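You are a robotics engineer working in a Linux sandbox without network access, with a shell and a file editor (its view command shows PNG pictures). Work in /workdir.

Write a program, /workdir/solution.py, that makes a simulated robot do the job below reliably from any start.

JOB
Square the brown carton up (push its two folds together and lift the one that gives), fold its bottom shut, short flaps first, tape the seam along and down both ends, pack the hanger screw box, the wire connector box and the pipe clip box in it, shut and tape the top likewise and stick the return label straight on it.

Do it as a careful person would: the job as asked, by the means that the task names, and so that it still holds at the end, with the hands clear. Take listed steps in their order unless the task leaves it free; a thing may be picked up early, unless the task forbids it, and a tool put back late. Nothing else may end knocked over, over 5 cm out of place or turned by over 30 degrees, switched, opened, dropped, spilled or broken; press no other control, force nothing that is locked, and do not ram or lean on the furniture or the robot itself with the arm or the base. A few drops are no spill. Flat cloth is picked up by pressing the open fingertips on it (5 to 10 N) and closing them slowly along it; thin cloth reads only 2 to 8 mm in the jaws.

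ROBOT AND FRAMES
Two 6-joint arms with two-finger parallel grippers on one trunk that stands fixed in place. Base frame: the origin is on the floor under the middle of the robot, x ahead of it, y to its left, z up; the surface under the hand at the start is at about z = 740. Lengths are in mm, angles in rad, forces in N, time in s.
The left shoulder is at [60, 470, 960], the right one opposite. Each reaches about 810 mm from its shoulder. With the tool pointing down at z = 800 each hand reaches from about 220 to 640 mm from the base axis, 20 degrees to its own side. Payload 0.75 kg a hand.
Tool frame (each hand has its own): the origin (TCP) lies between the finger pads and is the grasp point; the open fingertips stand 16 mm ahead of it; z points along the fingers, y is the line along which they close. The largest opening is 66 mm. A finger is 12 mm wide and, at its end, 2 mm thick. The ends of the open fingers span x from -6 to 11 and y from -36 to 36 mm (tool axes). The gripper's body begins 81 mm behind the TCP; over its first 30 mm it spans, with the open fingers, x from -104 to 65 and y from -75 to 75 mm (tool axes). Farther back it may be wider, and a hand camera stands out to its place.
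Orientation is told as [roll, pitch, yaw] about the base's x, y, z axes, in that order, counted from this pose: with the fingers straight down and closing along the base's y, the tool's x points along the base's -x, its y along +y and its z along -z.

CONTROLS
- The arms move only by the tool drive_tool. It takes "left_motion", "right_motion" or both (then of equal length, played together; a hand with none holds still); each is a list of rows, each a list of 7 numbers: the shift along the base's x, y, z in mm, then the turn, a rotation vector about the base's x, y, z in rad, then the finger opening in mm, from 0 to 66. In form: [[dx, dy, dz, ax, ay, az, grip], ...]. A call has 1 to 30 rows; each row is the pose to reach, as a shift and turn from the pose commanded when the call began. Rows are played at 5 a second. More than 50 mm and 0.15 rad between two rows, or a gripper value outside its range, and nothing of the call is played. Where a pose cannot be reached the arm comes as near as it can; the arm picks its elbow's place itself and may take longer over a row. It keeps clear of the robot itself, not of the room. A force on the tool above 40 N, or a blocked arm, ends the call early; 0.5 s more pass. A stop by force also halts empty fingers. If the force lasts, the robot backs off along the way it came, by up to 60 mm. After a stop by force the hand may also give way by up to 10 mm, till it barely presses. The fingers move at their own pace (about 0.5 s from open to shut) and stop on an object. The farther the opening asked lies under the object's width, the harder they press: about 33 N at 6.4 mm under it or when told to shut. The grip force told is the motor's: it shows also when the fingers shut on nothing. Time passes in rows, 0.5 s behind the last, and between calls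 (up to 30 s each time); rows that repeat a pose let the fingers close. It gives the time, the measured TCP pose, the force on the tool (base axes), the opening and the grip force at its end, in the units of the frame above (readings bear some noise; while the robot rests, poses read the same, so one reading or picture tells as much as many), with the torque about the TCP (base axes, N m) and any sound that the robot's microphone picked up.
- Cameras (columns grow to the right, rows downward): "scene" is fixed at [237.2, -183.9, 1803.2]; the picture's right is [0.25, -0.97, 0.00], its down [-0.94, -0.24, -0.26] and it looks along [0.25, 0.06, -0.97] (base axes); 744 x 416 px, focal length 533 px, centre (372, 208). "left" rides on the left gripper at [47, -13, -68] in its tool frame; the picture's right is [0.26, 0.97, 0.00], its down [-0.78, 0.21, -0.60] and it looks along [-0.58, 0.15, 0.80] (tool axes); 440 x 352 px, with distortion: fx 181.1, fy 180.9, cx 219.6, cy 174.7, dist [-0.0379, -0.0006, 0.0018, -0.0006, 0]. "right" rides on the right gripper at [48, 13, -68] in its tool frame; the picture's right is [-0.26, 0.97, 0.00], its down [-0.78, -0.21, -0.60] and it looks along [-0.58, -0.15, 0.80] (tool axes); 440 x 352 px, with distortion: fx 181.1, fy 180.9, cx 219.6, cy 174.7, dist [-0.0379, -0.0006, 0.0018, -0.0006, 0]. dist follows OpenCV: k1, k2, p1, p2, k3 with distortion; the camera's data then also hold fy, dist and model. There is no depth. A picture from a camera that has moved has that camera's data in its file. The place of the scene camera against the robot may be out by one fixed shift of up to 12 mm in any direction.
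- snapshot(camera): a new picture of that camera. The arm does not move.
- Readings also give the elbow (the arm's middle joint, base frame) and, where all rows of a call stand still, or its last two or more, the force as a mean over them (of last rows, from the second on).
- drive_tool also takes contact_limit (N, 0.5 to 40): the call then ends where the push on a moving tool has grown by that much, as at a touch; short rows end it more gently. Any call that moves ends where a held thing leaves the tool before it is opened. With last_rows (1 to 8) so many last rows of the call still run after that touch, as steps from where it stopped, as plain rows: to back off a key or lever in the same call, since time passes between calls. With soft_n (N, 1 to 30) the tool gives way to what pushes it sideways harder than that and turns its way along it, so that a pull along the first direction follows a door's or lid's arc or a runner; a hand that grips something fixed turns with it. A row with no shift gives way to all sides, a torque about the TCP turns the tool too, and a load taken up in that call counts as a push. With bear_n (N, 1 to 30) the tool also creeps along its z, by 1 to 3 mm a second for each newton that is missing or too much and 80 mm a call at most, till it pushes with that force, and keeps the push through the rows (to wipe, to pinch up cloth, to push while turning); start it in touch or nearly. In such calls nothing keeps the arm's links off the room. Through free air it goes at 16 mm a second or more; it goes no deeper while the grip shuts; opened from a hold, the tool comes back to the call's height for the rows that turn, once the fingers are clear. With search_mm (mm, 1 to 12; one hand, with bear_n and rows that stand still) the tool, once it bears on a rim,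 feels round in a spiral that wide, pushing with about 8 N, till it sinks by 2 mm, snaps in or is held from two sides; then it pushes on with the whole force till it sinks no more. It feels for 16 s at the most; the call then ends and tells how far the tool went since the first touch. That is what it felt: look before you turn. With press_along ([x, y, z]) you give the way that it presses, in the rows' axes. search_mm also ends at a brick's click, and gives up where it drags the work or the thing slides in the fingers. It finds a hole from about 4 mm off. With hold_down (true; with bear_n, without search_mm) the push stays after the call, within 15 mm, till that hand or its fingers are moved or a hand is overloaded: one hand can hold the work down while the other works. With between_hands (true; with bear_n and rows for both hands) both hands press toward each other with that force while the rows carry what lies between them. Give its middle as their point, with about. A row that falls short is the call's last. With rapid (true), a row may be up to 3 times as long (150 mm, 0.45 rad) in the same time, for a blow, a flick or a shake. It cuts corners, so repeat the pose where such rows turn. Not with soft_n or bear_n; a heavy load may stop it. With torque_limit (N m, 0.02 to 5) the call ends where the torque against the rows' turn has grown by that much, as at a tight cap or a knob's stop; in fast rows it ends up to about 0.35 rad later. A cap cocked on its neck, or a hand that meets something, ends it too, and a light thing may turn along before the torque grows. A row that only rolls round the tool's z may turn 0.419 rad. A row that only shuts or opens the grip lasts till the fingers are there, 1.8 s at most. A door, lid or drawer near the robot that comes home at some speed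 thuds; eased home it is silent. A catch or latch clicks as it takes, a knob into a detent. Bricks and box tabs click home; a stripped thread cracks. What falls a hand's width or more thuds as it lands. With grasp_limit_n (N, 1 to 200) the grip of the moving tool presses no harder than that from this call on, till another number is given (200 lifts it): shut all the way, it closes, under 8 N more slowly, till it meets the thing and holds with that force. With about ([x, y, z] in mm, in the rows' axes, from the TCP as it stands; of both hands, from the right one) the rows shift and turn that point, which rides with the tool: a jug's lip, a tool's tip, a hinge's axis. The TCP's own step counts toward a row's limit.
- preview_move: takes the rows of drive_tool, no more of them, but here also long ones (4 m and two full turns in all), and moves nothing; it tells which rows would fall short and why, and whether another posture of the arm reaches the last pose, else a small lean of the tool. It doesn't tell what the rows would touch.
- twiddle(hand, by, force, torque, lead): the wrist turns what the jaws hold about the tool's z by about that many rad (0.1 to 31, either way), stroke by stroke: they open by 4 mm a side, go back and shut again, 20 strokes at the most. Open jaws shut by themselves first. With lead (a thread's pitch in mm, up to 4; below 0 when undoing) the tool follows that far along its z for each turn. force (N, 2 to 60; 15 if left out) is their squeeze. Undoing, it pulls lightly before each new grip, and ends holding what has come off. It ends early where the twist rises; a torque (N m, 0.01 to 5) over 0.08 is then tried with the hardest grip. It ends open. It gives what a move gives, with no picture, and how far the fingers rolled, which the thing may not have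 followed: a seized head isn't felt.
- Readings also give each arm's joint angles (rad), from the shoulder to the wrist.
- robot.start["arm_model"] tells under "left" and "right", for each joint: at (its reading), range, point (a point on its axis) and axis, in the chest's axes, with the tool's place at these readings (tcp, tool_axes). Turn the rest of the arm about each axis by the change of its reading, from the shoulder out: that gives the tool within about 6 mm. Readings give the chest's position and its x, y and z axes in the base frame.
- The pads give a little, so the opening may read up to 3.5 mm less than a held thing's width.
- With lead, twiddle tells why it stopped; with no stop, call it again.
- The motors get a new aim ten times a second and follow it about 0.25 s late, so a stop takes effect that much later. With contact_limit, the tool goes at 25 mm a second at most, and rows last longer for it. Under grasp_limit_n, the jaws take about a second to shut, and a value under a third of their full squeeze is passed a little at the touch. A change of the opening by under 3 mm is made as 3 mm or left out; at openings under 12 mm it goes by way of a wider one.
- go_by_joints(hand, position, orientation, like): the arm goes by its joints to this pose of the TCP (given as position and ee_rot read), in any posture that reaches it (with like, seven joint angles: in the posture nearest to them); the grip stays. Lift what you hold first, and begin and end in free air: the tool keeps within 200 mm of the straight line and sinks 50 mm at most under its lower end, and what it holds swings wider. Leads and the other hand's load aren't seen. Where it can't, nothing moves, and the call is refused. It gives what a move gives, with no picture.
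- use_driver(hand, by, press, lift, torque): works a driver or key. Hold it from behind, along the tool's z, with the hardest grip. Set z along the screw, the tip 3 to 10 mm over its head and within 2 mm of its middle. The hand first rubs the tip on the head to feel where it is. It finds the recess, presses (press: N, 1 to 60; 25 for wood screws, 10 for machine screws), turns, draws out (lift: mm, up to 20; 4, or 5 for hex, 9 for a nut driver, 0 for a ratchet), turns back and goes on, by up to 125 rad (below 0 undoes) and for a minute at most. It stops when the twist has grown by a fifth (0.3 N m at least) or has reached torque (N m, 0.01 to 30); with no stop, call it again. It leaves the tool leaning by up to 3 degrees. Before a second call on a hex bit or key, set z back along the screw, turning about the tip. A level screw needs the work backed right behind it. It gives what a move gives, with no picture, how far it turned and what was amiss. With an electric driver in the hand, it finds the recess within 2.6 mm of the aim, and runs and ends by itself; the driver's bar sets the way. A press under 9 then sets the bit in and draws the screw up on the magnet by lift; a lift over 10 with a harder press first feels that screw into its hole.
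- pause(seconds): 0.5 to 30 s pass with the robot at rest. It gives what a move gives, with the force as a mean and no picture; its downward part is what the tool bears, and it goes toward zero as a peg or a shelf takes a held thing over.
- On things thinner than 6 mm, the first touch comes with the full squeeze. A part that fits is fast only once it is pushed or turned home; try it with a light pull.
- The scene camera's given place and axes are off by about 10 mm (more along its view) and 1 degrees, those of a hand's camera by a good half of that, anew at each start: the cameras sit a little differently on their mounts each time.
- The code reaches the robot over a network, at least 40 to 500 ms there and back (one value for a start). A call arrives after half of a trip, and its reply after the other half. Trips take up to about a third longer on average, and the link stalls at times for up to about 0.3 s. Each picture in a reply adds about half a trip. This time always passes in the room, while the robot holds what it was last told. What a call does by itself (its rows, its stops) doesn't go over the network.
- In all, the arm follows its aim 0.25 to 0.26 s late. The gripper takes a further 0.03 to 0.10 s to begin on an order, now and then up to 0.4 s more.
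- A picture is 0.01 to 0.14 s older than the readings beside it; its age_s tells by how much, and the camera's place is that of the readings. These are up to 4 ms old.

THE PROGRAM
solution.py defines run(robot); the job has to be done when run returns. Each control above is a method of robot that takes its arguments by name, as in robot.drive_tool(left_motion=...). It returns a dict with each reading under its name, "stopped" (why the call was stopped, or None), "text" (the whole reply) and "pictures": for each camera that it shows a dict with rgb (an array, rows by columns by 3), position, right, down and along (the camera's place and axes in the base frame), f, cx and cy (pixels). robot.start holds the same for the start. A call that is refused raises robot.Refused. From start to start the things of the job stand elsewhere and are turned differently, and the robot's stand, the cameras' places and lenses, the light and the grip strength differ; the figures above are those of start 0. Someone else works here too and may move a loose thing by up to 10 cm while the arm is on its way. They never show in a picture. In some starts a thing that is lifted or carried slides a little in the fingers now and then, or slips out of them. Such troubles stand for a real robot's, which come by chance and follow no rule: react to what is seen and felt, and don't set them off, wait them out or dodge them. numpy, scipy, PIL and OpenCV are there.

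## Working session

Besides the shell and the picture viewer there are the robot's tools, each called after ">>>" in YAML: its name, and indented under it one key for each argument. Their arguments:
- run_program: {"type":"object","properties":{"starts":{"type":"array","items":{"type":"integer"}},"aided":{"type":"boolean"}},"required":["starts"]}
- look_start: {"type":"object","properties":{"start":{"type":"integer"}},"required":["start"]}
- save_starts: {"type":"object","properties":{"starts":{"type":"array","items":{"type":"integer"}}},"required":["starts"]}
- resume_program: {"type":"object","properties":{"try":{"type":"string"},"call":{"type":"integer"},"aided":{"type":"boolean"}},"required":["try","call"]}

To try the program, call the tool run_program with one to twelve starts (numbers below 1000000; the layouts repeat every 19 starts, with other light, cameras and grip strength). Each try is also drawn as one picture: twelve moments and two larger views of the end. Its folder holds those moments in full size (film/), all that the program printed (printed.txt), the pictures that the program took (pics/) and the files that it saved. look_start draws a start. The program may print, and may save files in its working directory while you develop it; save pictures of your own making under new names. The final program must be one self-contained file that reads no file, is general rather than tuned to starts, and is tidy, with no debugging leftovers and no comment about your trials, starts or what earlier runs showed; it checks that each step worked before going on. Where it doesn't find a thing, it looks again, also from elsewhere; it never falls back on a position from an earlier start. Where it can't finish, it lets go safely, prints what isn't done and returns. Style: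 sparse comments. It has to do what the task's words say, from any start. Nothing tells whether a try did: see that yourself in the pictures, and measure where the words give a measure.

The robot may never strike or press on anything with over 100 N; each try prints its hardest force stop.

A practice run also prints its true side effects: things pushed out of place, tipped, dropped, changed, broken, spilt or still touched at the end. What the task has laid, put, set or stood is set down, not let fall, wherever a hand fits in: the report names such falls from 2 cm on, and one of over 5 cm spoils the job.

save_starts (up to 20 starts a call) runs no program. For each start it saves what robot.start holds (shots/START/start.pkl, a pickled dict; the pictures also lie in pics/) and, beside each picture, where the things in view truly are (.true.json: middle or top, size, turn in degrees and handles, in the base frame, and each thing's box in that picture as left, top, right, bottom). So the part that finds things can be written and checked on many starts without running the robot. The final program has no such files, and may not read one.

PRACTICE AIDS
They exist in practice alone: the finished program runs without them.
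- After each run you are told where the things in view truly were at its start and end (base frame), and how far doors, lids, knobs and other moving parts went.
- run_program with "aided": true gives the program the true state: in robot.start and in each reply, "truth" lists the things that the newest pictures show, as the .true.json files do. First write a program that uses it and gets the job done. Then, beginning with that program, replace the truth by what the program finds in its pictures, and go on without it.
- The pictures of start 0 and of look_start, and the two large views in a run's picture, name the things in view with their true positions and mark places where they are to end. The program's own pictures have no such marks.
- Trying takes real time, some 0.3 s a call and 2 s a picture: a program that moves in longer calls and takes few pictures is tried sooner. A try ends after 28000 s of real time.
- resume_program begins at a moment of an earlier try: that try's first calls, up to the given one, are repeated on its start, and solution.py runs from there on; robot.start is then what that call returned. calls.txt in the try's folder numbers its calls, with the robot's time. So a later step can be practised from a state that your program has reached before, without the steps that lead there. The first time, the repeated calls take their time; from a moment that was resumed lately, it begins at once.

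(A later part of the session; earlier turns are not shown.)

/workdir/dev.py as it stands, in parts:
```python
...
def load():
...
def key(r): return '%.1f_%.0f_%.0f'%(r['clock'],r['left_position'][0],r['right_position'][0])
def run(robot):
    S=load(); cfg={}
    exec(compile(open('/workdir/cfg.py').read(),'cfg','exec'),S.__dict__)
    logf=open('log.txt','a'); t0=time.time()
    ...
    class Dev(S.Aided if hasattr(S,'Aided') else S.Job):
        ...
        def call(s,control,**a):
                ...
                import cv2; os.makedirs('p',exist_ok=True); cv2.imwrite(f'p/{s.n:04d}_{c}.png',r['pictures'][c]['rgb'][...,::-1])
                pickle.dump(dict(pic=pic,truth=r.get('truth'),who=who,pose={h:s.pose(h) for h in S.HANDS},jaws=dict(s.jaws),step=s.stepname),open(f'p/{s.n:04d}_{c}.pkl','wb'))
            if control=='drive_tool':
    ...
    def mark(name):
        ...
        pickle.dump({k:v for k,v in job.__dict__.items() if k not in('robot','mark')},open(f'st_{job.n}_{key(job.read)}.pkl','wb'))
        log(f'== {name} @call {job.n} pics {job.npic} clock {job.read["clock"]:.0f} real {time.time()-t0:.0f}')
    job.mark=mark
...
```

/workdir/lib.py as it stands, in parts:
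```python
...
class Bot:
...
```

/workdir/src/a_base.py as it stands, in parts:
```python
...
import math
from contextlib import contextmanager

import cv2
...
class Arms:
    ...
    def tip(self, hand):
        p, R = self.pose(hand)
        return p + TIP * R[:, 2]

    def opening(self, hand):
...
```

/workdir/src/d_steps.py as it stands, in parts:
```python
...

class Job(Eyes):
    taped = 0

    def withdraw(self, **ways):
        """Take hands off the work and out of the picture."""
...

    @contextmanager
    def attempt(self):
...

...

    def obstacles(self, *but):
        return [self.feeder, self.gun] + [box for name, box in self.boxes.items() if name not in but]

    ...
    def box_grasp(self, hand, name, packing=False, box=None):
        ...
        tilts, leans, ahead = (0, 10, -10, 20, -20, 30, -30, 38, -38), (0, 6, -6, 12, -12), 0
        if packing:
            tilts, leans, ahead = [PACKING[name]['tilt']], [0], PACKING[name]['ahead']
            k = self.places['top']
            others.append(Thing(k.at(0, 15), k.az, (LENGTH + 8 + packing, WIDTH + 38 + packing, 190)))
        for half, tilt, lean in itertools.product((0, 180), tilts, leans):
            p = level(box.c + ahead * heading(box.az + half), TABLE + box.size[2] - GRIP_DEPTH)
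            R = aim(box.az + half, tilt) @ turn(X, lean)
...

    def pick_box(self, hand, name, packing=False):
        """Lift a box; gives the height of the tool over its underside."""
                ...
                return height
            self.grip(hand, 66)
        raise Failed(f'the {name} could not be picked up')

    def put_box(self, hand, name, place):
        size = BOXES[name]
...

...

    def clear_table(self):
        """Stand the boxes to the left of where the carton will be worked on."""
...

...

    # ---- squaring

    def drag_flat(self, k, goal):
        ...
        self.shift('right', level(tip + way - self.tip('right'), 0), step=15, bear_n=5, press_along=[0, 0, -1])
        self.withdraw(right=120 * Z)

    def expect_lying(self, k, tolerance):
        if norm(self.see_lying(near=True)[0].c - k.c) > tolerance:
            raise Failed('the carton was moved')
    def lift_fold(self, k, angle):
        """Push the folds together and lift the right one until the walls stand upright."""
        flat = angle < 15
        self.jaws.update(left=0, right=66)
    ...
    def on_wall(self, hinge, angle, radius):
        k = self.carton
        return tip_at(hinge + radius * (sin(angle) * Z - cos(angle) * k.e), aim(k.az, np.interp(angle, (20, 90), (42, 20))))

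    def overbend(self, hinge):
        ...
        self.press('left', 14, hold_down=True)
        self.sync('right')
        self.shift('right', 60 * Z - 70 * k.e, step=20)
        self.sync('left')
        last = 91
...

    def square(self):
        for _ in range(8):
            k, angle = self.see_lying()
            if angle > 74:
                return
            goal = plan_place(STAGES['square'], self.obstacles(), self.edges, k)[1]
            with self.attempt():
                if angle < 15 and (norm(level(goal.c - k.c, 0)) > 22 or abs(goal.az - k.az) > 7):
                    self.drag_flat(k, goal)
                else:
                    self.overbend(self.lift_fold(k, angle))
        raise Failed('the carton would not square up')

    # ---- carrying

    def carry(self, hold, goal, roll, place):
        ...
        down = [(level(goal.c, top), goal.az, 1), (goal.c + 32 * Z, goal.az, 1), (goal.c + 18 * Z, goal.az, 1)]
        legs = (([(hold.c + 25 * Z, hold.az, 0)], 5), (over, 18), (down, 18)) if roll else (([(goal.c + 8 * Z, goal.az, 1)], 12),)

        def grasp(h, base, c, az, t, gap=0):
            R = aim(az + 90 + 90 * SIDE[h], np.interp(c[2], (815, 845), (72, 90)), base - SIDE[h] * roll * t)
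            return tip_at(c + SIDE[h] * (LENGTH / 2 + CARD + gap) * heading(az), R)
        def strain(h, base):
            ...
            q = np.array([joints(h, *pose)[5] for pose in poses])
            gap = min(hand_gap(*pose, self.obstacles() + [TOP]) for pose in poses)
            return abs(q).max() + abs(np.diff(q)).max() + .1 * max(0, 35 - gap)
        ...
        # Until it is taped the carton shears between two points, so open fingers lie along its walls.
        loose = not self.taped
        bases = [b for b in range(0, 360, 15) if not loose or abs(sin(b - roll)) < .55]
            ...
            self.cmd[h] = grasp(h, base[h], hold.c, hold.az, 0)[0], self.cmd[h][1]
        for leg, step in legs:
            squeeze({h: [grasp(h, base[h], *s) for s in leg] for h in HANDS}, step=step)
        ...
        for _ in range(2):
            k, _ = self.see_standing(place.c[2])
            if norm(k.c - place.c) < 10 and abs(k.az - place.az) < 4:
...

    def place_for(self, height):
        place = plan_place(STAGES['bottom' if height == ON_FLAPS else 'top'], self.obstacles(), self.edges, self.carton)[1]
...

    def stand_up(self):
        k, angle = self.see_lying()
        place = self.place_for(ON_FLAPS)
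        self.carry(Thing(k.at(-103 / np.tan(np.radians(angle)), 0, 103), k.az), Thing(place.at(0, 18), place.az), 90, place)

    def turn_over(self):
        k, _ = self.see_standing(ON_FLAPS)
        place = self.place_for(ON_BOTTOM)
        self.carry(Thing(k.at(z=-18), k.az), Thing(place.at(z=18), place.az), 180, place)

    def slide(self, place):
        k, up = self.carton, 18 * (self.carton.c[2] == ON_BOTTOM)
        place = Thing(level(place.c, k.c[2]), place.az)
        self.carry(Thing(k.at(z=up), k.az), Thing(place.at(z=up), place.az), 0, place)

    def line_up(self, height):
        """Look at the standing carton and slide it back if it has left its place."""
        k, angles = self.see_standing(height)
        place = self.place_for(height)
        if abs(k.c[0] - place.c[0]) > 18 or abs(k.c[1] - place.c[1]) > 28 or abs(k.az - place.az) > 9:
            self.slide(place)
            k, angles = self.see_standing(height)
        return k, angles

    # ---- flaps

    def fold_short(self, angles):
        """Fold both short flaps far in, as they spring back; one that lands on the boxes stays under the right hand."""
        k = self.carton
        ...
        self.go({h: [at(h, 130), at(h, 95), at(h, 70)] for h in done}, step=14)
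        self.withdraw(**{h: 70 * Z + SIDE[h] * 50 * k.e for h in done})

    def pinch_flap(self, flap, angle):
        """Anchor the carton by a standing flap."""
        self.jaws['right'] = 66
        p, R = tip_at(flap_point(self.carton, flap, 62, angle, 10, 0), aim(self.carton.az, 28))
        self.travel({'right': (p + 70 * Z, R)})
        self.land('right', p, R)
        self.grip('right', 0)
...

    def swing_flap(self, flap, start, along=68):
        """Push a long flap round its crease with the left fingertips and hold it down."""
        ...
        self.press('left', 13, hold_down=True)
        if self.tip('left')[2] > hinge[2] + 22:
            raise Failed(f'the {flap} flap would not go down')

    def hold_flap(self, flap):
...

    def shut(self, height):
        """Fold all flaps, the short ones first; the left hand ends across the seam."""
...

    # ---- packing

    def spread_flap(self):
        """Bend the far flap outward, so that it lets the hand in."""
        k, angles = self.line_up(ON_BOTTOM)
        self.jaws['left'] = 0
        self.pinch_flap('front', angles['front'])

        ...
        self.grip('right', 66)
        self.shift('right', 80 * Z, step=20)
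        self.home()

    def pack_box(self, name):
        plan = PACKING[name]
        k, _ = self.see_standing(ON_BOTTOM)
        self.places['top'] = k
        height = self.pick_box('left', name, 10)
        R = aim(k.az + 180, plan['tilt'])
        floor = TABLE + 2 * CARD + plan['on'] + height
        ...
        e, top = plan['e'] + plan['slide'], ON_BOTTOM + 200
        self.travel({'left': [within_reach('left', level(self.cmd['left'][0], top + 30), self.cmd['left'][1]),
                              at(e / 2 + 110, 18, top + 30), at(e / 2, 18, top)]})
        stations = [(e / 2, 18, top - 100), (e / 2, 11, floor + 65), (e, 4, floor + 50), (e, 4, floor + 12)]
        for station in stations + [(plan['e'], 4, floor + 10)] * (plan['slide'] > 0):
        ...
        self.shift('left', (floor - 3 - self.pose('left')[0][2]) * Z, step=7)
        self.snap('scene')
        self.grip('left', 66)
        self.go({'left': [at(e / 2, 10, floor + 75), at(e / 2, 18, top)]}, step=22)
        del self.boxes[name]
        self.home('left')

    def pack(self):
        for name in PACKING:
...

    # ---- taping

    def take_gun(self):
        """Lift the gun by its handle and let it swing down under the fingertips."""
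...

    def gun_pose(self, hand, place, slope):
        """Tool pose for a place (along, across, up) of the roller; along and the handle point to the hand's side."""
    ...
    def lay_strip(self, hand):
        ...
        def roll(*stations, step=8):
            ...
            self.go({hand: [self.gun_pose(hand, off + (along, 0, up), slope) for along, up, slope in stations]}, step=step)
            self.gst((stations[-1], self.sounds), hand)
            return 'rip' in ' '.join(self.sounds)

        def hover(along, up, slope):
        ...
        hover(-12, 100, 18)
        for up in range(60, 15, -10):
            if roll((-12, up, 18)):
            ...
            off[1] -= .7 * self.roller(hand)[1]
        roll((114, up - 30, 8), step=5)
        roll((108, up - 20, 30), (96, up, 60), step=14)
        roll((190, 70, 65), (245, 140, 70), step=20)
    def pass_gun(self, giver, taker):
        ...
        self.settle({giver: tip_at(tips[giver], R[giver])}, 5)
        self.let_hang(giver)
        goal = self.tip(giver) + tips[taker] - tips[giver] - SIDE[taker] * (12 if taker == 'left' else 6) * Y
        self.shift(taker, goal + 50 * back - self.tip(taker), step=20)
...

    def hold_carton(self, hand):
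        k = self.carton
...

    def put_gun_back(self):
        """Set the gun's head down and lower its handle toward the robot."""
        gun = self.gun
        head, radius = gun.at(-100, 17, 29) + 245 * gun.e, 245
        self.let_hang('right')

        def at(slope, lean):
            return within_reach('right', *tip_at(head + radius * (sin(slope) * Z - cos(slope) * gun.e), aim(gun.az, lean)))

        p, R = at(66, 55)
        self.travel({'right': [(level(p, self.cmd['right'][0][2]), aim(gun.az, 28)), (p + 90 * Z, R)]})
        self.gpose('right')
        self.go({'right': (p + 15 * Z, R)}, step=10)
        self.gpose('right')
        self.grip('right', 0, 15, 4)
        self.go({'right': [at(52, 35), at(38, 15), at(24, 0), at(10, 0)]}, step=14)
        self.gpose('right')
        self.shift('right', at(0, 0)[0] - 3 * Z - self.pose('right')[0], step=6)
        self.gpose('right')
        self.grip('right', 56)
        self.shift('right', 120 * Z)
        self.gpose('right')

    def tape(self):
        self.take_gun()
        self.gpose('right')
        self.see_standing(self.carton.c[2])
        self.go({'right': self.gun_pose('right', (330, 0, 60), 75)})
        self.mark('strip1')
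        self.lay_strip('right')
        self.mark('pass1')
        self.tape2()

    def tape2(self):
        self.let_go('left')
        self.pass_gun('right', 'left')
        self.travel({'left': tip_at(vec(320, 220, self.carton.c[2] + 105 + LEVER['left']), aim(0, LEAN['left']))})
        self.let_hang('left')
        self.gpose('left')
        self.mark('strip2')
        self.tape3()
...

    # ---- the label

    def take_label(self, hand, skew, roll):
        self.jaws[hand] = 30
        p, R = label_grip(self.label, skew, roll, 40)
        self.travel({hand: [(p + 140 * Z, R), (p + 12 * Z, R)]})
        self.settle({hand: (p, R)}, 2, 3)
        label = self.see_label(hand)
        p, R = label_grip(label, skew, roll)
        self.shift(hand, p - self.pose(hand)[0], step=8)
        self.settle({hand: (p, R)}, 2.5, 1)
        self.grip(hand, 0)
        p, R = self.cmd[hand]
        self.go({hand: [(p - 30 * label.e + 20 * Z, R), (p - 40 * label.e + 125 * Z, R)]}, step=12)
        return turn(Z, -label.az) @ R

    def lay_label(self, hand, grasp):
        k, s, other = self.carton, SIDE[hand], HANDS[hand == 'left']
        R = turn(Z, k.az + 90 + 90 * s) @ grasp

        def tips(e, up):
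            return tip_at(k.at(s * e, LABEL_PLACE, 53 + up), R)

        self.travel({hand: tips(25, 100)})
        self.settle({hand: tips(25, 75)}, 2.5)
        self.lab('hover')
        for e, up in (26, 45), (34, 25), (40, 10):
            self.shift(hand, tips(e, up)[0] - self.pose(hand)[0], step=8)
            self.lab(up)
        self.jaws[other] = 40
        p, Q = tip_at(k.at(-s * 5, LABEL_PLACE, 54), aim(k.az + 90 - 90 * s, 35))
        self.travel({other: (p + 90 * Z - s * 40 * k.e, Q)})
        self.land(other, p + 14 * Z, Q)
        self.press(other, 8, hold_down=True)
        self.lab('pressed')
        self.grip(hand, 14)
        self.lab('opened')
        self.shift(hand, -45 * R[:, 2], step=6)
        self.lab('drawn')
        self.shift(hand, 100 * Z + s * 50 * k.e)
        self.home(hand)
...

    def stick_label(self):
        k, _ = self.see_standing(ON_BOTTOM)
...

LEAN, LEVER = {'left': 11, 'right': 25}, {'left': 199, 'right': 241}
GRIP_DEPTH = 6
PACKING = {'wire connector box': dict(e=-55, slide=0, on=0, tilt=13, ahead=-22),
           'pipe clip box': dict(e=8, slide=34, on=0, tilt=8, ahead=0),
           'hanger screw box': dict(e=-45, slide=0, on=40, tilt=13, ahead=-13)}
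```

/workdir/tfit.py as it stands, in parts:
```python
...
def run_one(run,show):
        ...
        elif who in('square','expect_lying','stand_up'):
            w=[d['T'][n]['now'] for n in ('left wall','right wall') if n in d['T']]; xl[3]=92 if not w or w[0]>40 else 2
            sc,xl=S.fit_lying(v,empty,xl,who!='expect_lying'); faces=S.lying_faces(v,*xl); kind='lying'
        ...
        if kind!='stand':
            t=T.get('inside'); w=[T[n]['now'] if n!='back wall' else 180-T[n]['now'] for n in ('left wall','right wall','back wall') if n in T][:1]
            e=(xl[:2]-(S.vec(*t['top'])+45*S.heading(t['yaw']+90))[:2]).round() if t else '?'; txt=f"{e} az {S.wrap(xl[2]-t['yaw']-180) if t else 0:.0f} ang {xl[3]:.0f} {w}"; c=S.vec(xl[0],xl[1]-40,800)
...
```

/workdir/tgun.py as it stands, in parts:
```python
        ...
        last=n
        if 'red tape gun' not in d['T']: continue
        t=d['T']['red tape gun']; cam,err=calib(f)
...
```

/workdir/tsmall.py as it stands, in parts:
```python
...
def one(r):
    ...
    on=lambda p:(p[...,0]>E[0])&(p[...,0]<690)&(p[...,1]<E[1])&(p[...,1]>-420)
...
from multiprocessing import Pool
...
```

```bash
cd /workdir && python3 - <<'E'
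s=open('src/d_steps.py').read()
def cut(a,b,new):
    global s
    i=s.index(a); j=s.index(b,i); s=s[:i]+new+s[j:]
def rep(a,b,n=1):
    global s
    assert a in s,a
    s=s.replace(a,b) if n==0 else s.replace(a,b,n)
cut("class Job(Eyes):","    def withdraw",'''LEAN, LEVER = {'left': 11, 'right': 25}, {'left': 199, 'right': 241}
GRIP_DEPTH = 6
PACKING = {'wire connector box': dict(e=-55, slide=0, on=0, tilt=13, ahead=-22),
           'pipe clip box': dict(e=8, slide=34, on=0, tilt=8, ahead=0),
           'hanger screw box': dict(e=-45, slide=0, on=40, tilt=13, ahead=-13)}


class Job(Eyes):
    def __init__(self, robot):
        super().__init__(robot)
        self.load, self.gun_place, self.gun_lost = {}, None, False

''')
s=s[:s.index("\n\nLEAN, LEVER",s.index('def stick_label'))]
cut("    @contextmanager","    def obstacles",'''    def persist(self, step, *args):
        """Every step begins with a look, so after a mishap the hands let go and it is done again."""
        for attempt in range(6):
            try:
                if attempt:
                    self.release()
                step(*args)
                return True
            except (Failed, self.robot.Refused) as trouble:
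                print(f'Trouble: {trouble}.')
        return False

    def holds(self, hand):
        return self.jaws[hand] == 0 and self.opening(hand) > 12

    def check_load(self):
        for hand, thing in self.load.items():
            if not self.holds(hand):
                raise Failed(f'the {thing} slipped from the fingers')

    def release(self):
        """Take the hands off the work, and set down what they carry."""
        self.sync(*HANDS)
        self.load = {h: thing for h, thing in self.load.items() if self.holds(h)}
        empty = [h for h in HANDS if h not in self.load]
        for h in empty:
            if self.jaws[h] + 1.5 < self.opening(h):
                self.grip(h, min(66, self.opening(h) + 25))
        for h in self.load:
            self.shift(h, 130 * Z, step=20)
        if empty:
            self.withdraw(**{h: max(0, 1010 - self.tip(h)[2]) * Z - 25 * level(self.pose(h)[1][:, 2], 0) for h in empty})
        for h, thing in list(self.load.items()):
            if thing in BOXES:
                self.put_box(h, thing, self.free_spot(thing, lambda box: self.parking(box) + norm(box.c - SHOULDER[h]) * (h == 'right')))
            else:
                self.put_gun_back()
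            self.home(h)

''')
cut("        if packing:\n            tilts","        for half, tilt, lean",'''        if packing:
            tilts, leans, ahead = [PACKING[name]['tilt']], [0], PACKING[name]['ahead']
        if packing or self.carton.c[2] == ON_BOTTOM:
            k = self.places['top']
            others.append(Thing(k.at(0, 15), k.az, (LENGTH + 8 + packing, WIDTH + 38 + packing, 190)))
''')
cut("    def pick_box","    def put_box",'''    def pick_box(self, hand, name, packing=0):
        """Lift a box; gives the height of the tool over its underside, or None if this hand cannot take it."""
        for _ in range(5):
            self.jaws[hand] = 66
            grasp = self.box_grasp(hand, name, packing)
            if grasp is None:
                return None
            p, R = grasp
            self.travel({hand: [(p + 170 * Z, R), (p - 72 * R[:, 2], R)]})
            if not self.see_box(hand, name):
                continue
            grasp = self.box_grasp(hand, name, packing)
            if grasp is None or norm(grasp[0] - p) > 25 or norm(rotvec(grasp[1] @ R.T)) > .5:
                self.shift(hand, 100 * Z)
                continue
            p, R = grasp
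            self.go({hand: (p + 28 * Z + self.cmd[hand][0] - self.pose(hand)[0], R)}, step=20)
            self.settle({hand: (p + 28 * Z, R)}, 1.5)
            if self.shift(hand, -28 * Z, step=10, contact_limit=18):
                self.settle({hand: (p, R)}, 4, 1)
                self.grip(hand, 0, 20, 5)
                height = self.pose(hand)[0][2] - TABLE
                if self.opening(hand) > BOXES[name][1] - 9 and self.shift(hand, 70 * Z, step=20) and self.holds(hand):
                    self.load[hand] = name
                    return height
                self.grip(hand, 66)
            self.shift(hand, 100 * Z)
        raise Failed(f'the {name} could not be picked up')

''')
rep("""        self.grip(hand, 66)
        self.shift(hand, 110 * Z)
        self.boxes[name] =""","""        self.check_load()
        self.grip(hand, 66)
        del self.load[hand]
        self.shift(hand, 110 * Z)
        self.boxes[name] =""")
cut("    def clear_table","    # ---- squaring",'''    def parking(self, box):
        lane = zone_gaps(self.places['top'].c[None], self.places['top'].az, [(0, 330, -70, 70, 0)], outlines([box]))[0]
        return max(0, 45 - self.work_gap(box)) ** 2 + .3 * norm(box.c[:2] - (470, 330)) + .2 * box.az + np.clip(20 - lane, 0, 60)

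    def park(self, name):
        """Stand a box where the left hand can pack it from, to the left of all work on the carton."""
        def handover(box):
            return max(norm(box.c[:2] - SHOULDER[h][:2]) for h in HANDS) + .2 * (90 - box.az) + 9 * max(0, 30 - carton.distance(box.outline()).min())

        k = self.carton
        carton = Thing(k.at(-83), k.az, (408, 274, 9)) if k.c[2] < ON_BOTTOM else Thing(k.c, k.az, (LENGTH + 90, WIDTH + 130, 190))
        if not self.pick_box('left', name):
            self.home('left')
            if not self.pick_box('right', name):
                raise Failed(f'the {name} is out of reach')
            self.put_box('right', name, self.free_spot(name, handover))
            self.home('right')
            if not self.pick_box('left', name):
                raise Failed(f'the {name} is out of reach')
        self.put_box('left', name, self.free_spot(name, self.parking, lambda box: self.box_grasp('left', name, 50, box)))

    def clear_table(self):
        self.survey()
        self.places = {stage: plan_place(STAGES[stage], [self.feeder, self.gun], self.edges, self.carton)[1] for stage in STAGES}
        for name in sorted(BOXES, key=lambda name: -self.boxes[name].c[1]):
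            if self.work_gap(self.boxes[name]) < 30 or not self.box_grasp('left', name, 40):
                self.park(name)
        self.home('left')

''')
rep("if norm(self.see_lying(near=True)[0].c - k.c) > tolerance:","if norm(self.see_lying(False).c - k.c) > tolerance:")
rep("flat = angle < 15","flat = angle < 20")
rep("        self.sync('right')\n        self.shift('right', 60 * Z - 70 * k.e, step=20)\n","        self.wall_angle = 92\n        self.sync('right')\n        self.shift('right', 60 * Z - 70 * k.e, step=20)\n")
cut("    def square(self)","    # ---- carrying",'''    def square(self):
        for _ in range(5):
            k = self.see_lying()
            if self.wall_angle > 74:
                return
            goal = plan_place(STAGES['square'], self.obstacles(), self.edges, k)[1]
            if self.wall_angle < 20 and (norm(level(goal.c - k.c, 0)) > 22 or abs(goal.az - k.az) > 7):
                self.drag_flat(k, goal)
            else:
                self.overbend(self.lift_fold(k, self.wall_angle))
        raise Failed('the carton would not square up')

''')
rep("        self.withdraw(right=120 * Z)\n","        self.carton = Thing(level(goal.c, k.c[2]), goal.az)\n        self.withdraw(right=120 * Z)\n")
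rep("        legs = (([(hold.c + 25 * Z, hold.az, 0)], 5), (over, 18), (down, 18)) if roll else (([(goal.c + 8 * Z, goal.az, 1)], 12),)\n","")
rep("np.interp(c[2], (815, 845), (72, 90))","np.interp(c[2], (811, 821, 845), (72, 64, 90) if not roll else (72, 77, 90))")
rep("            gap = min(hand_gap(*pose, self.obstacles() + [TOP]) for pose in poses)","            poses += [grasp(h, base, k.c, k.az, t, 45) for t, k in enumerate((hold, goal))]\n            gap = min(hand_gap(*pose, self.obstacles() + [TOP]) for pose in poses)")
rep("loose = not self.taped","loose = self.carton.c[2] != ON_BOTTOM and min(self.flaps.values()) < 75")
cut("        for leg, step in legs:","    def place_for",'''        if roll:
            squeeze({h: grasp(h, base[h], hold.c + 25 * Z, hold.az, 0) for h in HANDS}, step=5)
            squeeze({h: [grasp(h, base[h], *s) for s in over] for h in HANDS}, step=18)
            self.flaps = dict.fromkeys(FLAPS, 0)
        self.carton = place
        squeeze({h: [grasp(h, base[h], *s) for s in (down if roll else [(goal.c + 8 * Z, goal.az, 1)])] for h in HANDS}, step=18 if roll else 12)
        along = -np.mean([goal.local(self.tip(h))[0] for h in HANDS])
        drop = np.mean([self.tip(h)[2] for h in HANDS]) - goal.c[2] + 6
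        squeeze({h: [(self.cmd[h][0] + along * goal.e - t * drop * Z, self.cmd[h][1]) for t in (.3, 1)] for h in HANDS}, 8, step=6)
        for _ in range(2):
            k = self.see_standing()
            if norm(k.c - place.c) < 10 and abs(k.az - place.az) < 4:
                break
            squeeze({h: (self.cmd[h][0] + place.at(SIDE[h] * LENGTH / 2) - k.at(SIDE[h] * LENGTH / 2), self.cmd[h][1])
                     for h in HANDS}, 8, step=5)
        squeeze(dict(self.cmd), 3, rest=3)
        # The lag of each arm is let out first, or the hand that leaves last would push the carton on.
        rest = {h: (level(self.pose(h)[0], self.cmd[h][0][2]), self.cmd[h][1]) for h in HANDS}
        self.go({h: [(p, R), (p + SIDE[h] * 50 * goal.e, R)] for h, (p, R) in rest.items()}, step=10)
        self.withdraw(**{h: SIDE[h] * 20 * goal.e + 160 * Z for h in HANDS})

''')
cut("    def stand_up","    # ---- flaps",'''    def stand_up(self):
        if self.carton.c[2] != ON_FLAPS:
            self.square()
            k, place = self.carton, self.place_for(ON_FLAPS)
            self.carry(Thing(k.at(-103 / np.tan(np.radians(self.wall_angle)), 0, 103), k.az), Thing(place.at(0, 18), place.az), 90, place)
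        self.see_standing()

    def turn_over(self):
        if self.carton.c[2] != ON_BOTTOM:
            k, place = self.see_standing(), self.place_for(ON_BOTTOM)
            self.carry(Thing(k.at(z=-18), k.az), Thing(place.at(z=18), place.az), 180, place)
        self.see_standing()

    def slide(self, place):
        k, up = self.carton, 28 * (self.carton.c[2] == ON_BOTTOM)
        place = Thing(level(place.c, k.c[2]), place.az)
        self.carry(Thing(k.at(z=up), k.az), Thing(place.at(z=up), place.az), 0, place)
        return self.see_standing()

    def line_up(self, *free):
        """Look at the standing carton and slide it back if it has left its place."""
        k = self.see_standing(*free)
        place = self.place_for(k.c[2])
        if abs(k.c[0] - place.c[0]) > 18 or abs(k.c[1] - place.c[1]) > 28 or abs(k.az - place.az) > 9:
            k = self.slide(place)
        return k

''')
rep("def fold_short(self, angles):","def fold_short(self):")
rep("""        k = self.carton
        packed = k.c[2] == ON_BOTTOM
        self.jaws.update(left=56""","""        k, angles = self.carton, dict(self.flaps)
        packed = k.c[2] == ON_BOTTOM
        self.jaws.update(left=56""")
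rep("""        self.withdraw(**{h: 70 * Z + SIDE[h] * 50 * k.e for h in done})
""","""        self.withdraw(**{h: 70 * Z + SIDE[h] * 50 * k.e for h in done})
        self.flaps.update(left=95, right=95)
        self.see_standing(*done)
        if packed and self.tip('right')[2] > k.c[2] + 70:
            self.flaps['right'] = 55
        if min(self.flaps[h] for h in HANDS) < 82:
            raise Failed('a short flap stands up')
""")
rep("def pinch_flap(self, flap, angle):","def pinch_flap(self, flap):")
rep("flap_point(self.carton, flap, 62, angle, 10, 0)","flap_point(self.carton, flap, 62, self.flaps[flap], 10, 0)")
rep("def swing_flap(self, flap, start, along=68):","def swing_flap(self, flap, along=68):")
rep("""        k = self.carton
        inward = k.f if""","""        k, start = self.carton, self.flaps[flap]
        inward = k.f if""")
rep("""        if self.tip('left')[2] > hinge[2] + 22:
            raise Failed(f'the {flap} flap would not go down')
""","""        log('    flap down', self.tip('left')[2] - hinge[2])
        if not -15 < self.tip('left')[2] - hinge[2] < 22:
            raise Failed(f'the {flap} flap would not go down')
        self.flaps[flap] = 90
""")
cut("    def shut(self","    # ---- packing",'''    def shut(self):
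        """Fold all flaps, the short ones first; the left hand ends across the seam."""
        k = self.carton
        packed = k.c[2] == ON_BOTTOM
        first, last = ('front', 'back') if packed else ('back', 'front')
        if self.flaps[first] < 40:
            if packed or min(self.flaps[h] for h in HANDS) < 88:
                self.fold_short()
                self.mark('long')
            if not packed:
                self.pinch_flap(last)
            self.swing_flap(first, -15 if packed else 68)
            self.sync('right')
            self.grip('right', 26 if packed else 66)
            self.shift('right', 65 * Z, step=20)
            self.see_standing()
            self.hold_flap(first)
            self.sync('left')
            self.shift('left', 130 * Z + 20 * k.e)
        else:
            self.hold_flap(first)
        self.swing_flap(last)
        self.straddle(-1 if packed else 1)
        self.see_standing('front', 'back')
        if min(self.flaps.values()) < 76:
            raise Failed('a long flap stands up')

    def seal(self):
        """Shut the upper flaps and tape them, or do what is missing of that."""
        if self.carton.c[2] == ON_BOTTOM and self.flaps['front'] < 40:
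            self.flaps['right'] = min(self.flaps['right'], 55)
        self.line_up(*(FLAPS[2:] if min(self.flaps[h] for h in HANDS) > 82 else HANDS))
        bare = HANDS
        if min(self.flaps.values()) < 76:
            self.shut()
        else:
            bare = self.bare_halves()
            if 'right' in bare:
                self.hold_carton('left')
        if bare:
            self.mark('tape')
            self.tape(bare)
            self.mark('check')
            if self.bare_halves():
                raise Failed('some of the seam is bare')

''')
rep("k, angles = self.line_up(ON_BOTTOM)\n        self.jaws['left'] = 0\n        self.pinch_flap('front', angles['front'])","k = self.line_up('back')\n        if self.flaps['back'] < -12:\n            return\n        self.jaws['left'] = 0\n        self.pinch_flap('front')")
rep("""        self.shift('right', 80 * Z, step=20)
        self.home()
""","""        self.shift('right', 80 * Z, step=20)
        self.home()
        self.flaps['back'] = -18
        self.see_standing('back')
        if self.flaps['back'] > -8:
            raise Failed('the far flap sprang back')
""")
rep("""        k, _ = self.see_standing(ON_BOTTOM)
        self.places['top'] = k
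        height = self.pick_box('left', name, 10)
""","""        self.places['top'] = self.line_up()
        height = self.pick_box('left', name, 10)
        if not height:
            self.park(name)
            height = self.pick_box('left', name, 10)
        if not height:
            raise Failed(f'the {name} is awkward to take')
        self.shift('left', (ON_BOTTOM + 230 - self.cmd['left'][0][2]) * Z)
        self.check_load()
        k = self.see_standing()
""")
rep("""        self.travel({'left': [within_reach('left', level(self.cmd['left'][0], top + 30), self.cmd['left'][1]),
                              at(e / 2 + 110, 18, top + 30), at(e / 2, 18, top)]})
""","""        self.travel({'left': [at(e / 2 + 110, 18, top + 30), at(e / 2, 18, top)]})
""")
rep("""        self.snap('scene')
        self.grip('left', 66)
""","""        self.grip('left', 66)
        del self.load['left']
""")
cut("    def pack(self)","    # ---- taping","")
cut("    def take_gun","    def gun_pose",'''    def hover_over_gun(self):
        """Bring the open fingers over the handle, which the hand's camera finds from close by."""
        for _ in range(3):
            gun = self.gun
            self.jaws['right'] = 56
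            self.travel({'right': (gun.at(-100, 17, 160), aim(gun.az, 0))})
            self.gun = find_gun(self.view('right')) or self.see_gun()
            if norm(self.gun.c - gun.c) < 25 and abs(self.gun.az - gun.az) < 15:
                return self.gun
        raise Failed('the tape gun keeps moving')

    def grip_gun(self, along):
        self.land('right', self.gun.at(along, 17, 42), aim(self.gun.az, 0))
        self.grip('right', 0)
        if not self.holds('right'):
            raise Failed('the fingers missed the tape gun')

    def take_gun(self):
        """Lift the gun by its handle and let it swing down under the fingertips."""
        left = self.gun
        gun = self.hover_over_gun()
        if not self.gun_place or (norm(gun.c - left.c) > 30 and not self.gun_lost):
            self.gun_place = gun
        self.grip_gun(-100)
        self.load['right'], self.gun_lost = 'tape gun', True
        p, R = gun.at(-100, 17, 42), aim(gun.az, 0)
        self.go({'right': [(p + a * gun.e + b * Z, R) for a, b in ((20, 100), (70, 200), (50, 320))]}, step=20)
        self.check_load()
        self.go({'right': within_reach('right', level(p + 30 * gun.e, TABLE + 360), aim(gun.az, LEAN['right'] + 3))})
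        self.let_hang('right', LEVER['right'] - ROLLER_AT[0])

    def let_hang(self, hand, along, *cameras):
        """Ease the grip, so that the gun hangs about plumb, and see how it does."""
        self.check_load()
        self.grip(hand, 0, 10, 8)
        self.grip(hand, 0, 200, 5)
        self.check_load()
        down = self.pose(hand)[1].T @ -Z
        self.held = vec(np.degrees(np.arctan2(down[0], down[2])), along, 0, 0)
        self.see_held_gun(hand, hand, 'scene', *cameras)

''')
rep("""            self.gst((stations[-1], self.sounds), hand)
""","""            self.gst((stations[-1], self.sounds), hand)
            self.check_load()
""")
rep("""                p, R = self.pose(hand)
                self.nose += R.T @ level(self.see_roller(p + R @ self.nose) - p - R @ self.nose, 0) * (1, 0, 1)
""","""                self.see_held_gun(hand, 'scene')
""")
cut("        for up in range(60, 15, -10):","        roll((114, up - 30",'''        up = next((up for up in range(60, 5, -10) if roll((-12, up, 18))), None)
        if up is None:
            raise Failed('the tape does not take')
        up, deepest = up - 14, up - 26
        roll((-12, up, 18))
        for along, slope in (20, 18), (52, 18), (84, 16), (114, 14):
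            if not roll((along, up, slope), step=10):
                up = max(deepest, up - 6)
            off[1] -= .5 * self.roller(hand)[1]
        roll((152, up, 9), step=5)
        for along in range(135, 95, -9):
            roll((along, up, 8))
            off[1] -= .7 * self.roller(hand)[1]
            if along < 120 and self.roller(hand)[0] - along > 11:
                break
''')
rep("""        roll((114, up - 30, 8), step=5)
        roll((108, up - 20, 30), (96, up, 60), step=14)""","""        roll((along - 3, up - 30, 8), step=5)
        roll((along - 9, up - 20, 30), (along - 21, up, 60), step=14)""")
cut("        self.let_hang(giver)\n","    def hold_carton",'''        self.let_hang(giver, self.held[1], *{'right'} - {giver})
        for _ in range(3):
            origin, axes = hanging_gun(giver, self.pose(giver), *self.held)
            goal = origin + (ROLLER_AT[0] - LEVER[taker]) * axes[:, 0] - (6 if taker == 'left' else 3) * back
            self.shift(taker, goal + 50 * back - self.tip(taker), step=20)
            self.settle({taker: tip_at(goal + 45 * back, R[taker])}, 2.5)
            self.shift(taker, goal - self.tip(taker), step=10)
            self.settle({taker: tip_at(goal, R[taker])}, 3)
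            self.grip(taker, 0)
            self.gpose(taker)
            if 18 < self.opening(taker) < 27:
                break
            self.grip(taker, 66)
            self.shift(taker, 60 * back, step=20)
            self.see_held_gun(giver, 'right', 'scene')
        else:
            raise Failed('the tape gun could not be handed over')
        self.grip(giver, 66)
        self.load, self.held[1] = {taker: 'tape gun'}, LEVER[taker] - ROLLER_AT[0]
        self.shift(giver, -50 * R[giver][:, 2] + SIDE[giver] * 90 * Y, step=20)
        self.gpose(taker)
        self.check_load()

''')
cut("    def put_gun_back","    # ---- the label",'''    def put_gun_back(self):
        """Set the gun's head down, lower its handle toward the robot and push it straight."""
        if 'left' in self.load:
            self.pass_gun('left', 'right')
            self.home('left')
        self.mark('back')
        gun = self.gun = self.gun_place
        self.let_hang('right', self.held[1])
        radius = ROLLER_AT[0] + self.held[1] + 4
        head = gun.at(145, 17, 29)

        def at(slope, lean):
            return within_reach('right', *tip_at(head + radius * (sin(slope) * Z - cos(slope) * gun.e), aim(gun.az, lean)))

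        p, R = at(66, 55)
        self.travel({'right': [(level(p, self.cmd['right'][0][2]), aim(gun.az, 28)), (p + 90 * Z, R)]})
        self.go({'right': (p + 15 * Z, R)}, step=10)
        self.grip('right', 0, 15, 4)
        self.go({'right': [at(52, 35), at(38, 15), at(24, 0), at(10, 0)]}, step=14)
        self.shift('right', at(0, 0)[0] - 3 * Z - self.pose('right')[0], step=6)
        for again in True, True, False:
            self.grip('right', 56)
            self.load = {}
            self.shift('right', 120 * Z)
            self.hover_over_gun()
            log('   gun off by', self.gun.c - gun.c, self.gun.az - gun.az)
            if not again or (norm(self.gun.c - gun.c) < 22 and abs(self.gun.az - gun.az) < 12):
                break
            self.grip_gun(-55)
            self.go({'right': (gun.at(-55, 17, 55), aim(gun.az, 0))}, step=10, swing=.06)
            self.settle({'right': (gun.at(-55, 17, 44), aim(gun.az, 0))}, 4)
        self.gun_lost = False

    def tape(self, bare):
        """Each hand tapes its half of the seam while the other holds the carton; the left one does so already."""
        self.take_gun()
        self.gpose('right')
        if 'right' in bare:
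            self.see_standing()
            self.go({'right': self.gun_pose('right', (330, 0, 60), 75)})
            self.mark('strip1')
            self.lay_strip('right')
            self.mark('pass1')
            self.let_go('left')
        if 'left' in bare:
            self.pass_gun('right', 'left')
            self.travel({'left': tip_at(vec(320, 220, self.carton.c[2] + 105 + LEVER['left']), aim(0, LEAN['left'])), 'right': HOME['right']})
            self.let_hang('left', self.held[1])
            self.gpose('left')
            self.mark('strip2')
            self.see_standing('front', 'back')
            if min(self.flaps.values()) < 70:
                raise Failed('the tape does not hold the flaps')
            self.hold_carton('right')
            self.lay_strip('left')
            self.mark('pass2')
            self.let_go('right')
        else:
            self.home('left')
        self.put_gun_back()
        self.home()

''')
s=s[:s.index("    # ---- the label")]+'''    # ---- the label

    def take_label(self, hand, skew, roll):
        self.jaws[hand] = 30
        p, R = label_grip(self.label, skew, roll, 40)
        self.travel({hand: [(p + 140 * Z, R), (p + 12 * Z, R)]})
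        self.settle({hand: (p, R)}, 2, 3)
        label = find_label(self.view('scene'), self.on_table)
        if not label or norm(label.c - self.label.c) > 12:
            raise Failed('the label was moved')
        p, R = label_grip(label, skew, roll)
        self.shift(hand, p - self.pose(hand)[0], step=8)
        self.settle({hand: (p, R)}, 2.5, 1)
        self.grip(hand, 0)
        p, R = self.cmd[hand]
        self.go({hand: [(p - 30 * label.e + 20 * Z, R), (p - 40 * label.e + 125 * Z, R)]}, step=12)
        return turn(Z, -label.az) @ R

    def lay_label(self, hand, grasp):
        """Lower the label's free end on the carton, where the other hand pins it, and slip the fingers out."""
        k, s, other = self.carton, SIDE[hand], HANDS[hand == 'left']
        az, off = k.az + 90 + 90 * s, np.zeros(3)
        R = turn(Z, az) @ grasp

        def tips(e, up):
            return within_reach(hand, *tip_at(k.at(s * e, LABEL_PLACE, TOP_FACE + up) - off, R))

        self.travel({hand: tips(25, 100)})
        for _ in range(3):
            self.settle({hand: tips(25, 78)}, 2.5)
            self.lab('hover')
            held = fit_held_label(self.view('scene'), self.tip(hand), az)
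            if held is None:
                raise Failed('the label is not in the fingers')
            off = held[1] * heading(az - 90)
            if abs(held[2]) < 2.5:
                break
            R = turn(Z, -held[2]) @ R
            self.go({hand: (self.cmd[hand][0] + tips(25, 78)[0] - self.pose(hand)[0], turn(Z, -held[2]) @ self.cmd[hand][1])})
        for e, up in (26, 45), (34, 25), (40, 10):
            self.shift(hand, tips(e, up)[0] - self.pose(hand)[0], step=8)
            self.lab(up)
        self.jaws[other] = 40
        p, Q = tip_at(k.at(-s * 5, LABEL_PLACE, TOP_FACE), aim(k.az + 90 - 90 * s, 35))
        self.travel({other: (p + 90 * Z - s * 40 * k.e, Q)})
        self.land(other, p + 14 * Z, Q)
        self.press(other, 8, hold_down=True)
        self.lab('pressed')
        self.grip(hand, 14)
        self.shift(hand, -45 * R[:, 2], step=6)
        self.lab('drawn')
        self.shift(hand, 100 * Z + s * 50 * k.e)
        self.sync(other)
        self.shift(other, 90 * Z)
        self.home()

    def dab_label(self, label):
        """Press the label on all over; wiping would drag the carton along."""
        k = self.carton
        hand = 'right' if k.c[1] < 80 else 'left'
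        self.jaws[hand] = 50
        R = aim(k.az + 90 + 90 * SIDE[hand], 30)
        spots = [tip_at(k.at(*label.at(SIDE[hand] * e)), R)[0] for e in (44, 22, 0, -22, -44)]
        self.travel({hand: (spots[0] + 70 * Z, R)})
        self.land(hand, spots[0] + 20 * Z, R)
        for p in spots:
            self.shift(hand, level(p - self.pose(hand)[0], 0), step=12)
            self.press(hand, 7, tries=3)
            self.lab('dab')
            self.sync(hand)
            self.shift(hand, 28 * Z, step=14)
        self.withdraw(**{hand: 80 * Z})

    def stick_label(self):
        k = self.see_standing()
        if not find_stuck_label(self.view('scene'), k):
            self.see_label()
            self.home()
            _, hand, skew, roll, place = plan_label(self.label, self.obstacles(), self.edges, k)
            log(hand, skew, roll, place.c, place.az)
            if norm(level(place.c - k.c, 0)) > 15:
                self.slide(place)
            self.mark('take')
            grasp = self.take_label(hand, skew, roll)
            self.mark('lay')
            self.see_standing()
            self.lay_label(hand, grasp)
        k = self.see_standing()
        label = find_stuck_label(self.view('scene'), k)
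        if not label:
            raise Failed('the label is not on the carton')
        self.dab_label(label)
        label = find_stuck_label(self.view('scene'), self.see_standing())
        if not label:
            raise Failed('the label came off')
        log('label at', label.c, label.az)
        self.lab('end')
        if abs(label.az) > 8:
            print(f'The label is {abs(label.az):.0f} degrees askew.')

    def steps(self):
        return [('clear the table', self.clear_table), ('square the carton up', self.stand_up), ('shut and tape its bottom', self.seal),
                ('turn it over', self.turn_over), ('open its top', self.spread_flap),
                *[(f'pack the {name}', self.pack_box, name) for name in PACKING],
                ('shut and tape its top', self.seal), ('stick the label on', self.stick_label)]
'''
open('src/d_steps.py','w').write(s)
s=open('src/a_base.py').read().replace("from contextlib import contextmanager\n","")
open('src/a_base.py','w').write(s)
E
cat > aided.py <<'E'
class Aided(Job):
    """Own perception throughout; the truth, where there is one, is only logged."""
    watch=1
    def snap(s,c): return s.view(c)
    def has(s,n): return n in getattr(s,'seen',())
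    def tstand(s):
        T={n:s.truth[n] for n in s.seen}; g=s.carton; cs=[]
        for n,t in T.items():
            if n.endswith('flap') and n.split()[0] in('front','back') and 'axis' in t and abs(t['axis'][2])<.2:
                pv=vec(*t['pivot']); az=wrap(azimuth(t['axis'])-90,180)+90; f=heading(az-90); cs.append((pv-np.sign((pv-g.c)@f)*87*f,az))
        if not cs: return None,{}
        k=Thing(level(np.mean([c for c,_ in cs],0),g.c[2]),np.mean([a for _,a in cs])); ang={}
        for n in FLAPS:
            m=f"{n} {'bottom' if g.c[2]>850 else 'top'} flap"
            if m in T:
                d=k.local(vec(*T[m]['pivot'])); ang[('left' if d[0]>0 else 'right') if n in('left','right') else ('back' if d[1]>0 else 'front')]=T[m]['now']
        return k,ang
    def shear(s): T=s.truth; return [T[k]['now'] if k!='back wall' else 180-T[k]['now'] for k in ('left wall','right wall','back wall') if s.has(k)][:1]
    def see_standing(s,*free):
        g=s.carton
        try: super().see_standing(*free)
        finally:
            k=s.carton; t,ang=s.tstand()
            log('  standing',I(k.c),'%.0f'%k.az,'moved',I((k.c-g.c)[:2]),'err',I([*(k.c-t.c)[:2],k.az-t.az]) if t else '?',' '.join(f"{n[0]}{'*'*(n in free)}{s.flaps[n]:.0f}/{ang.get(n,np.nan):.0f}".replace('/nan','') for n in FLAPS),s.shear())
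        return k
    def see_lying(s,wide=True):
        try: super().see_lying(wide)
        finally:
            k=s.carton; t=s.truth['inside'] if s.has('inside') else None
            log('  lying',I(k.c),'%.0f'%k.az,'ang %.0f'%s.wall_angle,s.shear(),'err',I([*(k.c-vec(*t['top'])-45*heading(t['yaw']+90))[:2],wrap(k.az-t['yaw']-180)]) if t else '?','fit %.0f'%s.fit)
        return k
    def survey(s):
        super().survey(); log('  edges',I(s.edges),'carton',I(s.carton.c),'%.0f'%s.carton.az,'label',I(s.label.c),'%.0f'%s.label.az,'gun',I(s.gun.c),'%.0f'%s.gun.az,[I(b.c[:2]) for b in s.boxes.values()])
    def tgun(s,hand):
        t=s.truth['red tape gun']; c=vec(*t['centre']); h=vec(*t['handles'][0]); a=unit(c-h); R=s.pose(hand)[1]
        w=unit(np.cross(a,-SIDE[hand]*R[:,1])); u=turn(w,-10.3)@a; return h,np.stack([u,np.cross(w,u),w],1)
    def gst(s,tag,hand):
        txt=''
        if s.watch and s.truth:
            s.snap('scene'); k=s.tstand()[0]
            if s.has('red tape gun'):
                k=s.tk=k or getattr(s,'tk',s.carton); o,A=s.tgun(hand); txt=f"true {I(k.local(o+A@ROLLER_AT)*(SIDE[hand],1,1))} slope {np.degrees(np.arctan2(-A[2,0],-SIDE[hand]*A[:,0]@k.e)):.0f} carton {I(s.carton.local(k.c)[:2])}"
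        log('  ',str(tag).replace('np.float64',''),'est',I(s.roller(hand)),txt,'g%.0f'%s.opening(hand))
    def gpose(s,hand):
        if not(s.watch and s.truth): return
        s.snap('right')
        if s.has('red tape gun'):
            o,A=s.tgun(hand); R=s.pose(hand)[1]; log('   gun',hand,'true lean %.0f'%np.degrees(np.arctan2(A[:,0]@R[:,0],A[:,0]@R[:,2])),'off',I((o-s.tip(hand))@A),'held',I(s.held),'g%.0f'%s.opening(hand))
    def lab(s,tag):
        if not(s.watch and s.truth): return
        s.snap('scene'); k=s.tstand()[0] or s.carton
        if s.has('return label'): t=s.truth['return label']; log('  ',tag,I(k.local(vec(*t['centre']))),'yaw',round(wrap(t['yaw']+90-k.az,180)),'tilt',t['tilt'],s.sounds); s.sounds.clear()
def whole(job,first=0,last=99):
    for i,(words,*step) in list(enumerate(job.steps()))[first:last]:
        job.mark(f'{i} {words}')
        if not job.persist(*step): log('GAVE UP'); job.release(); return
    log('ALL DONE')
E
cat > cfg.py <<'E'
exec(open('/workdir/aided.py').read())
def main(s): whole(s)
E
python3 - <<'E'
s=open('/workdir/dev.py').read()
s=s.replace("                pickle.dump(dict(pic=pic,","                v=S.View.of({**pic,'rgb':r['pictures'][c]['rgb']}); v=v if s.camera is None else v.moved(s.camera[:3],s.camera[3:]) if c=='scene' else v.carried(s.reading(c),s.pose(c),s.errors[c][6:])\n                pickle.dump(dict(view=(v.eye,v.axes,v.focal,v.centre),carton=hasattr(s,'carton') and (s.carton.c,s.carton.az),flaps=dict(s.flaps),held=getattr(s,'held',None),pic=pic,")
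s=s.replace("def run(robot):\n","def run(robot):\n    import cv2; cv2.setNumThreads(1)\n")
s=s.replace("real {time.time()-t0:.0f}')","real {time.time()-t0:.0f} cpu {time.process_time():.0f}')")
open('/workdir/dev.py','w').write(s)
E
python3 -c "
import dev; S=dev.load(); exec(open('cfg.py').read(),S.__dict__)"; python3 -m pyflakes --version 2>&1 | head -1; cat solution.py
```

```text
python3.13: No module named pyflakes
import sys
sys.path.insert(0, '/workdir')
from dev import run
```

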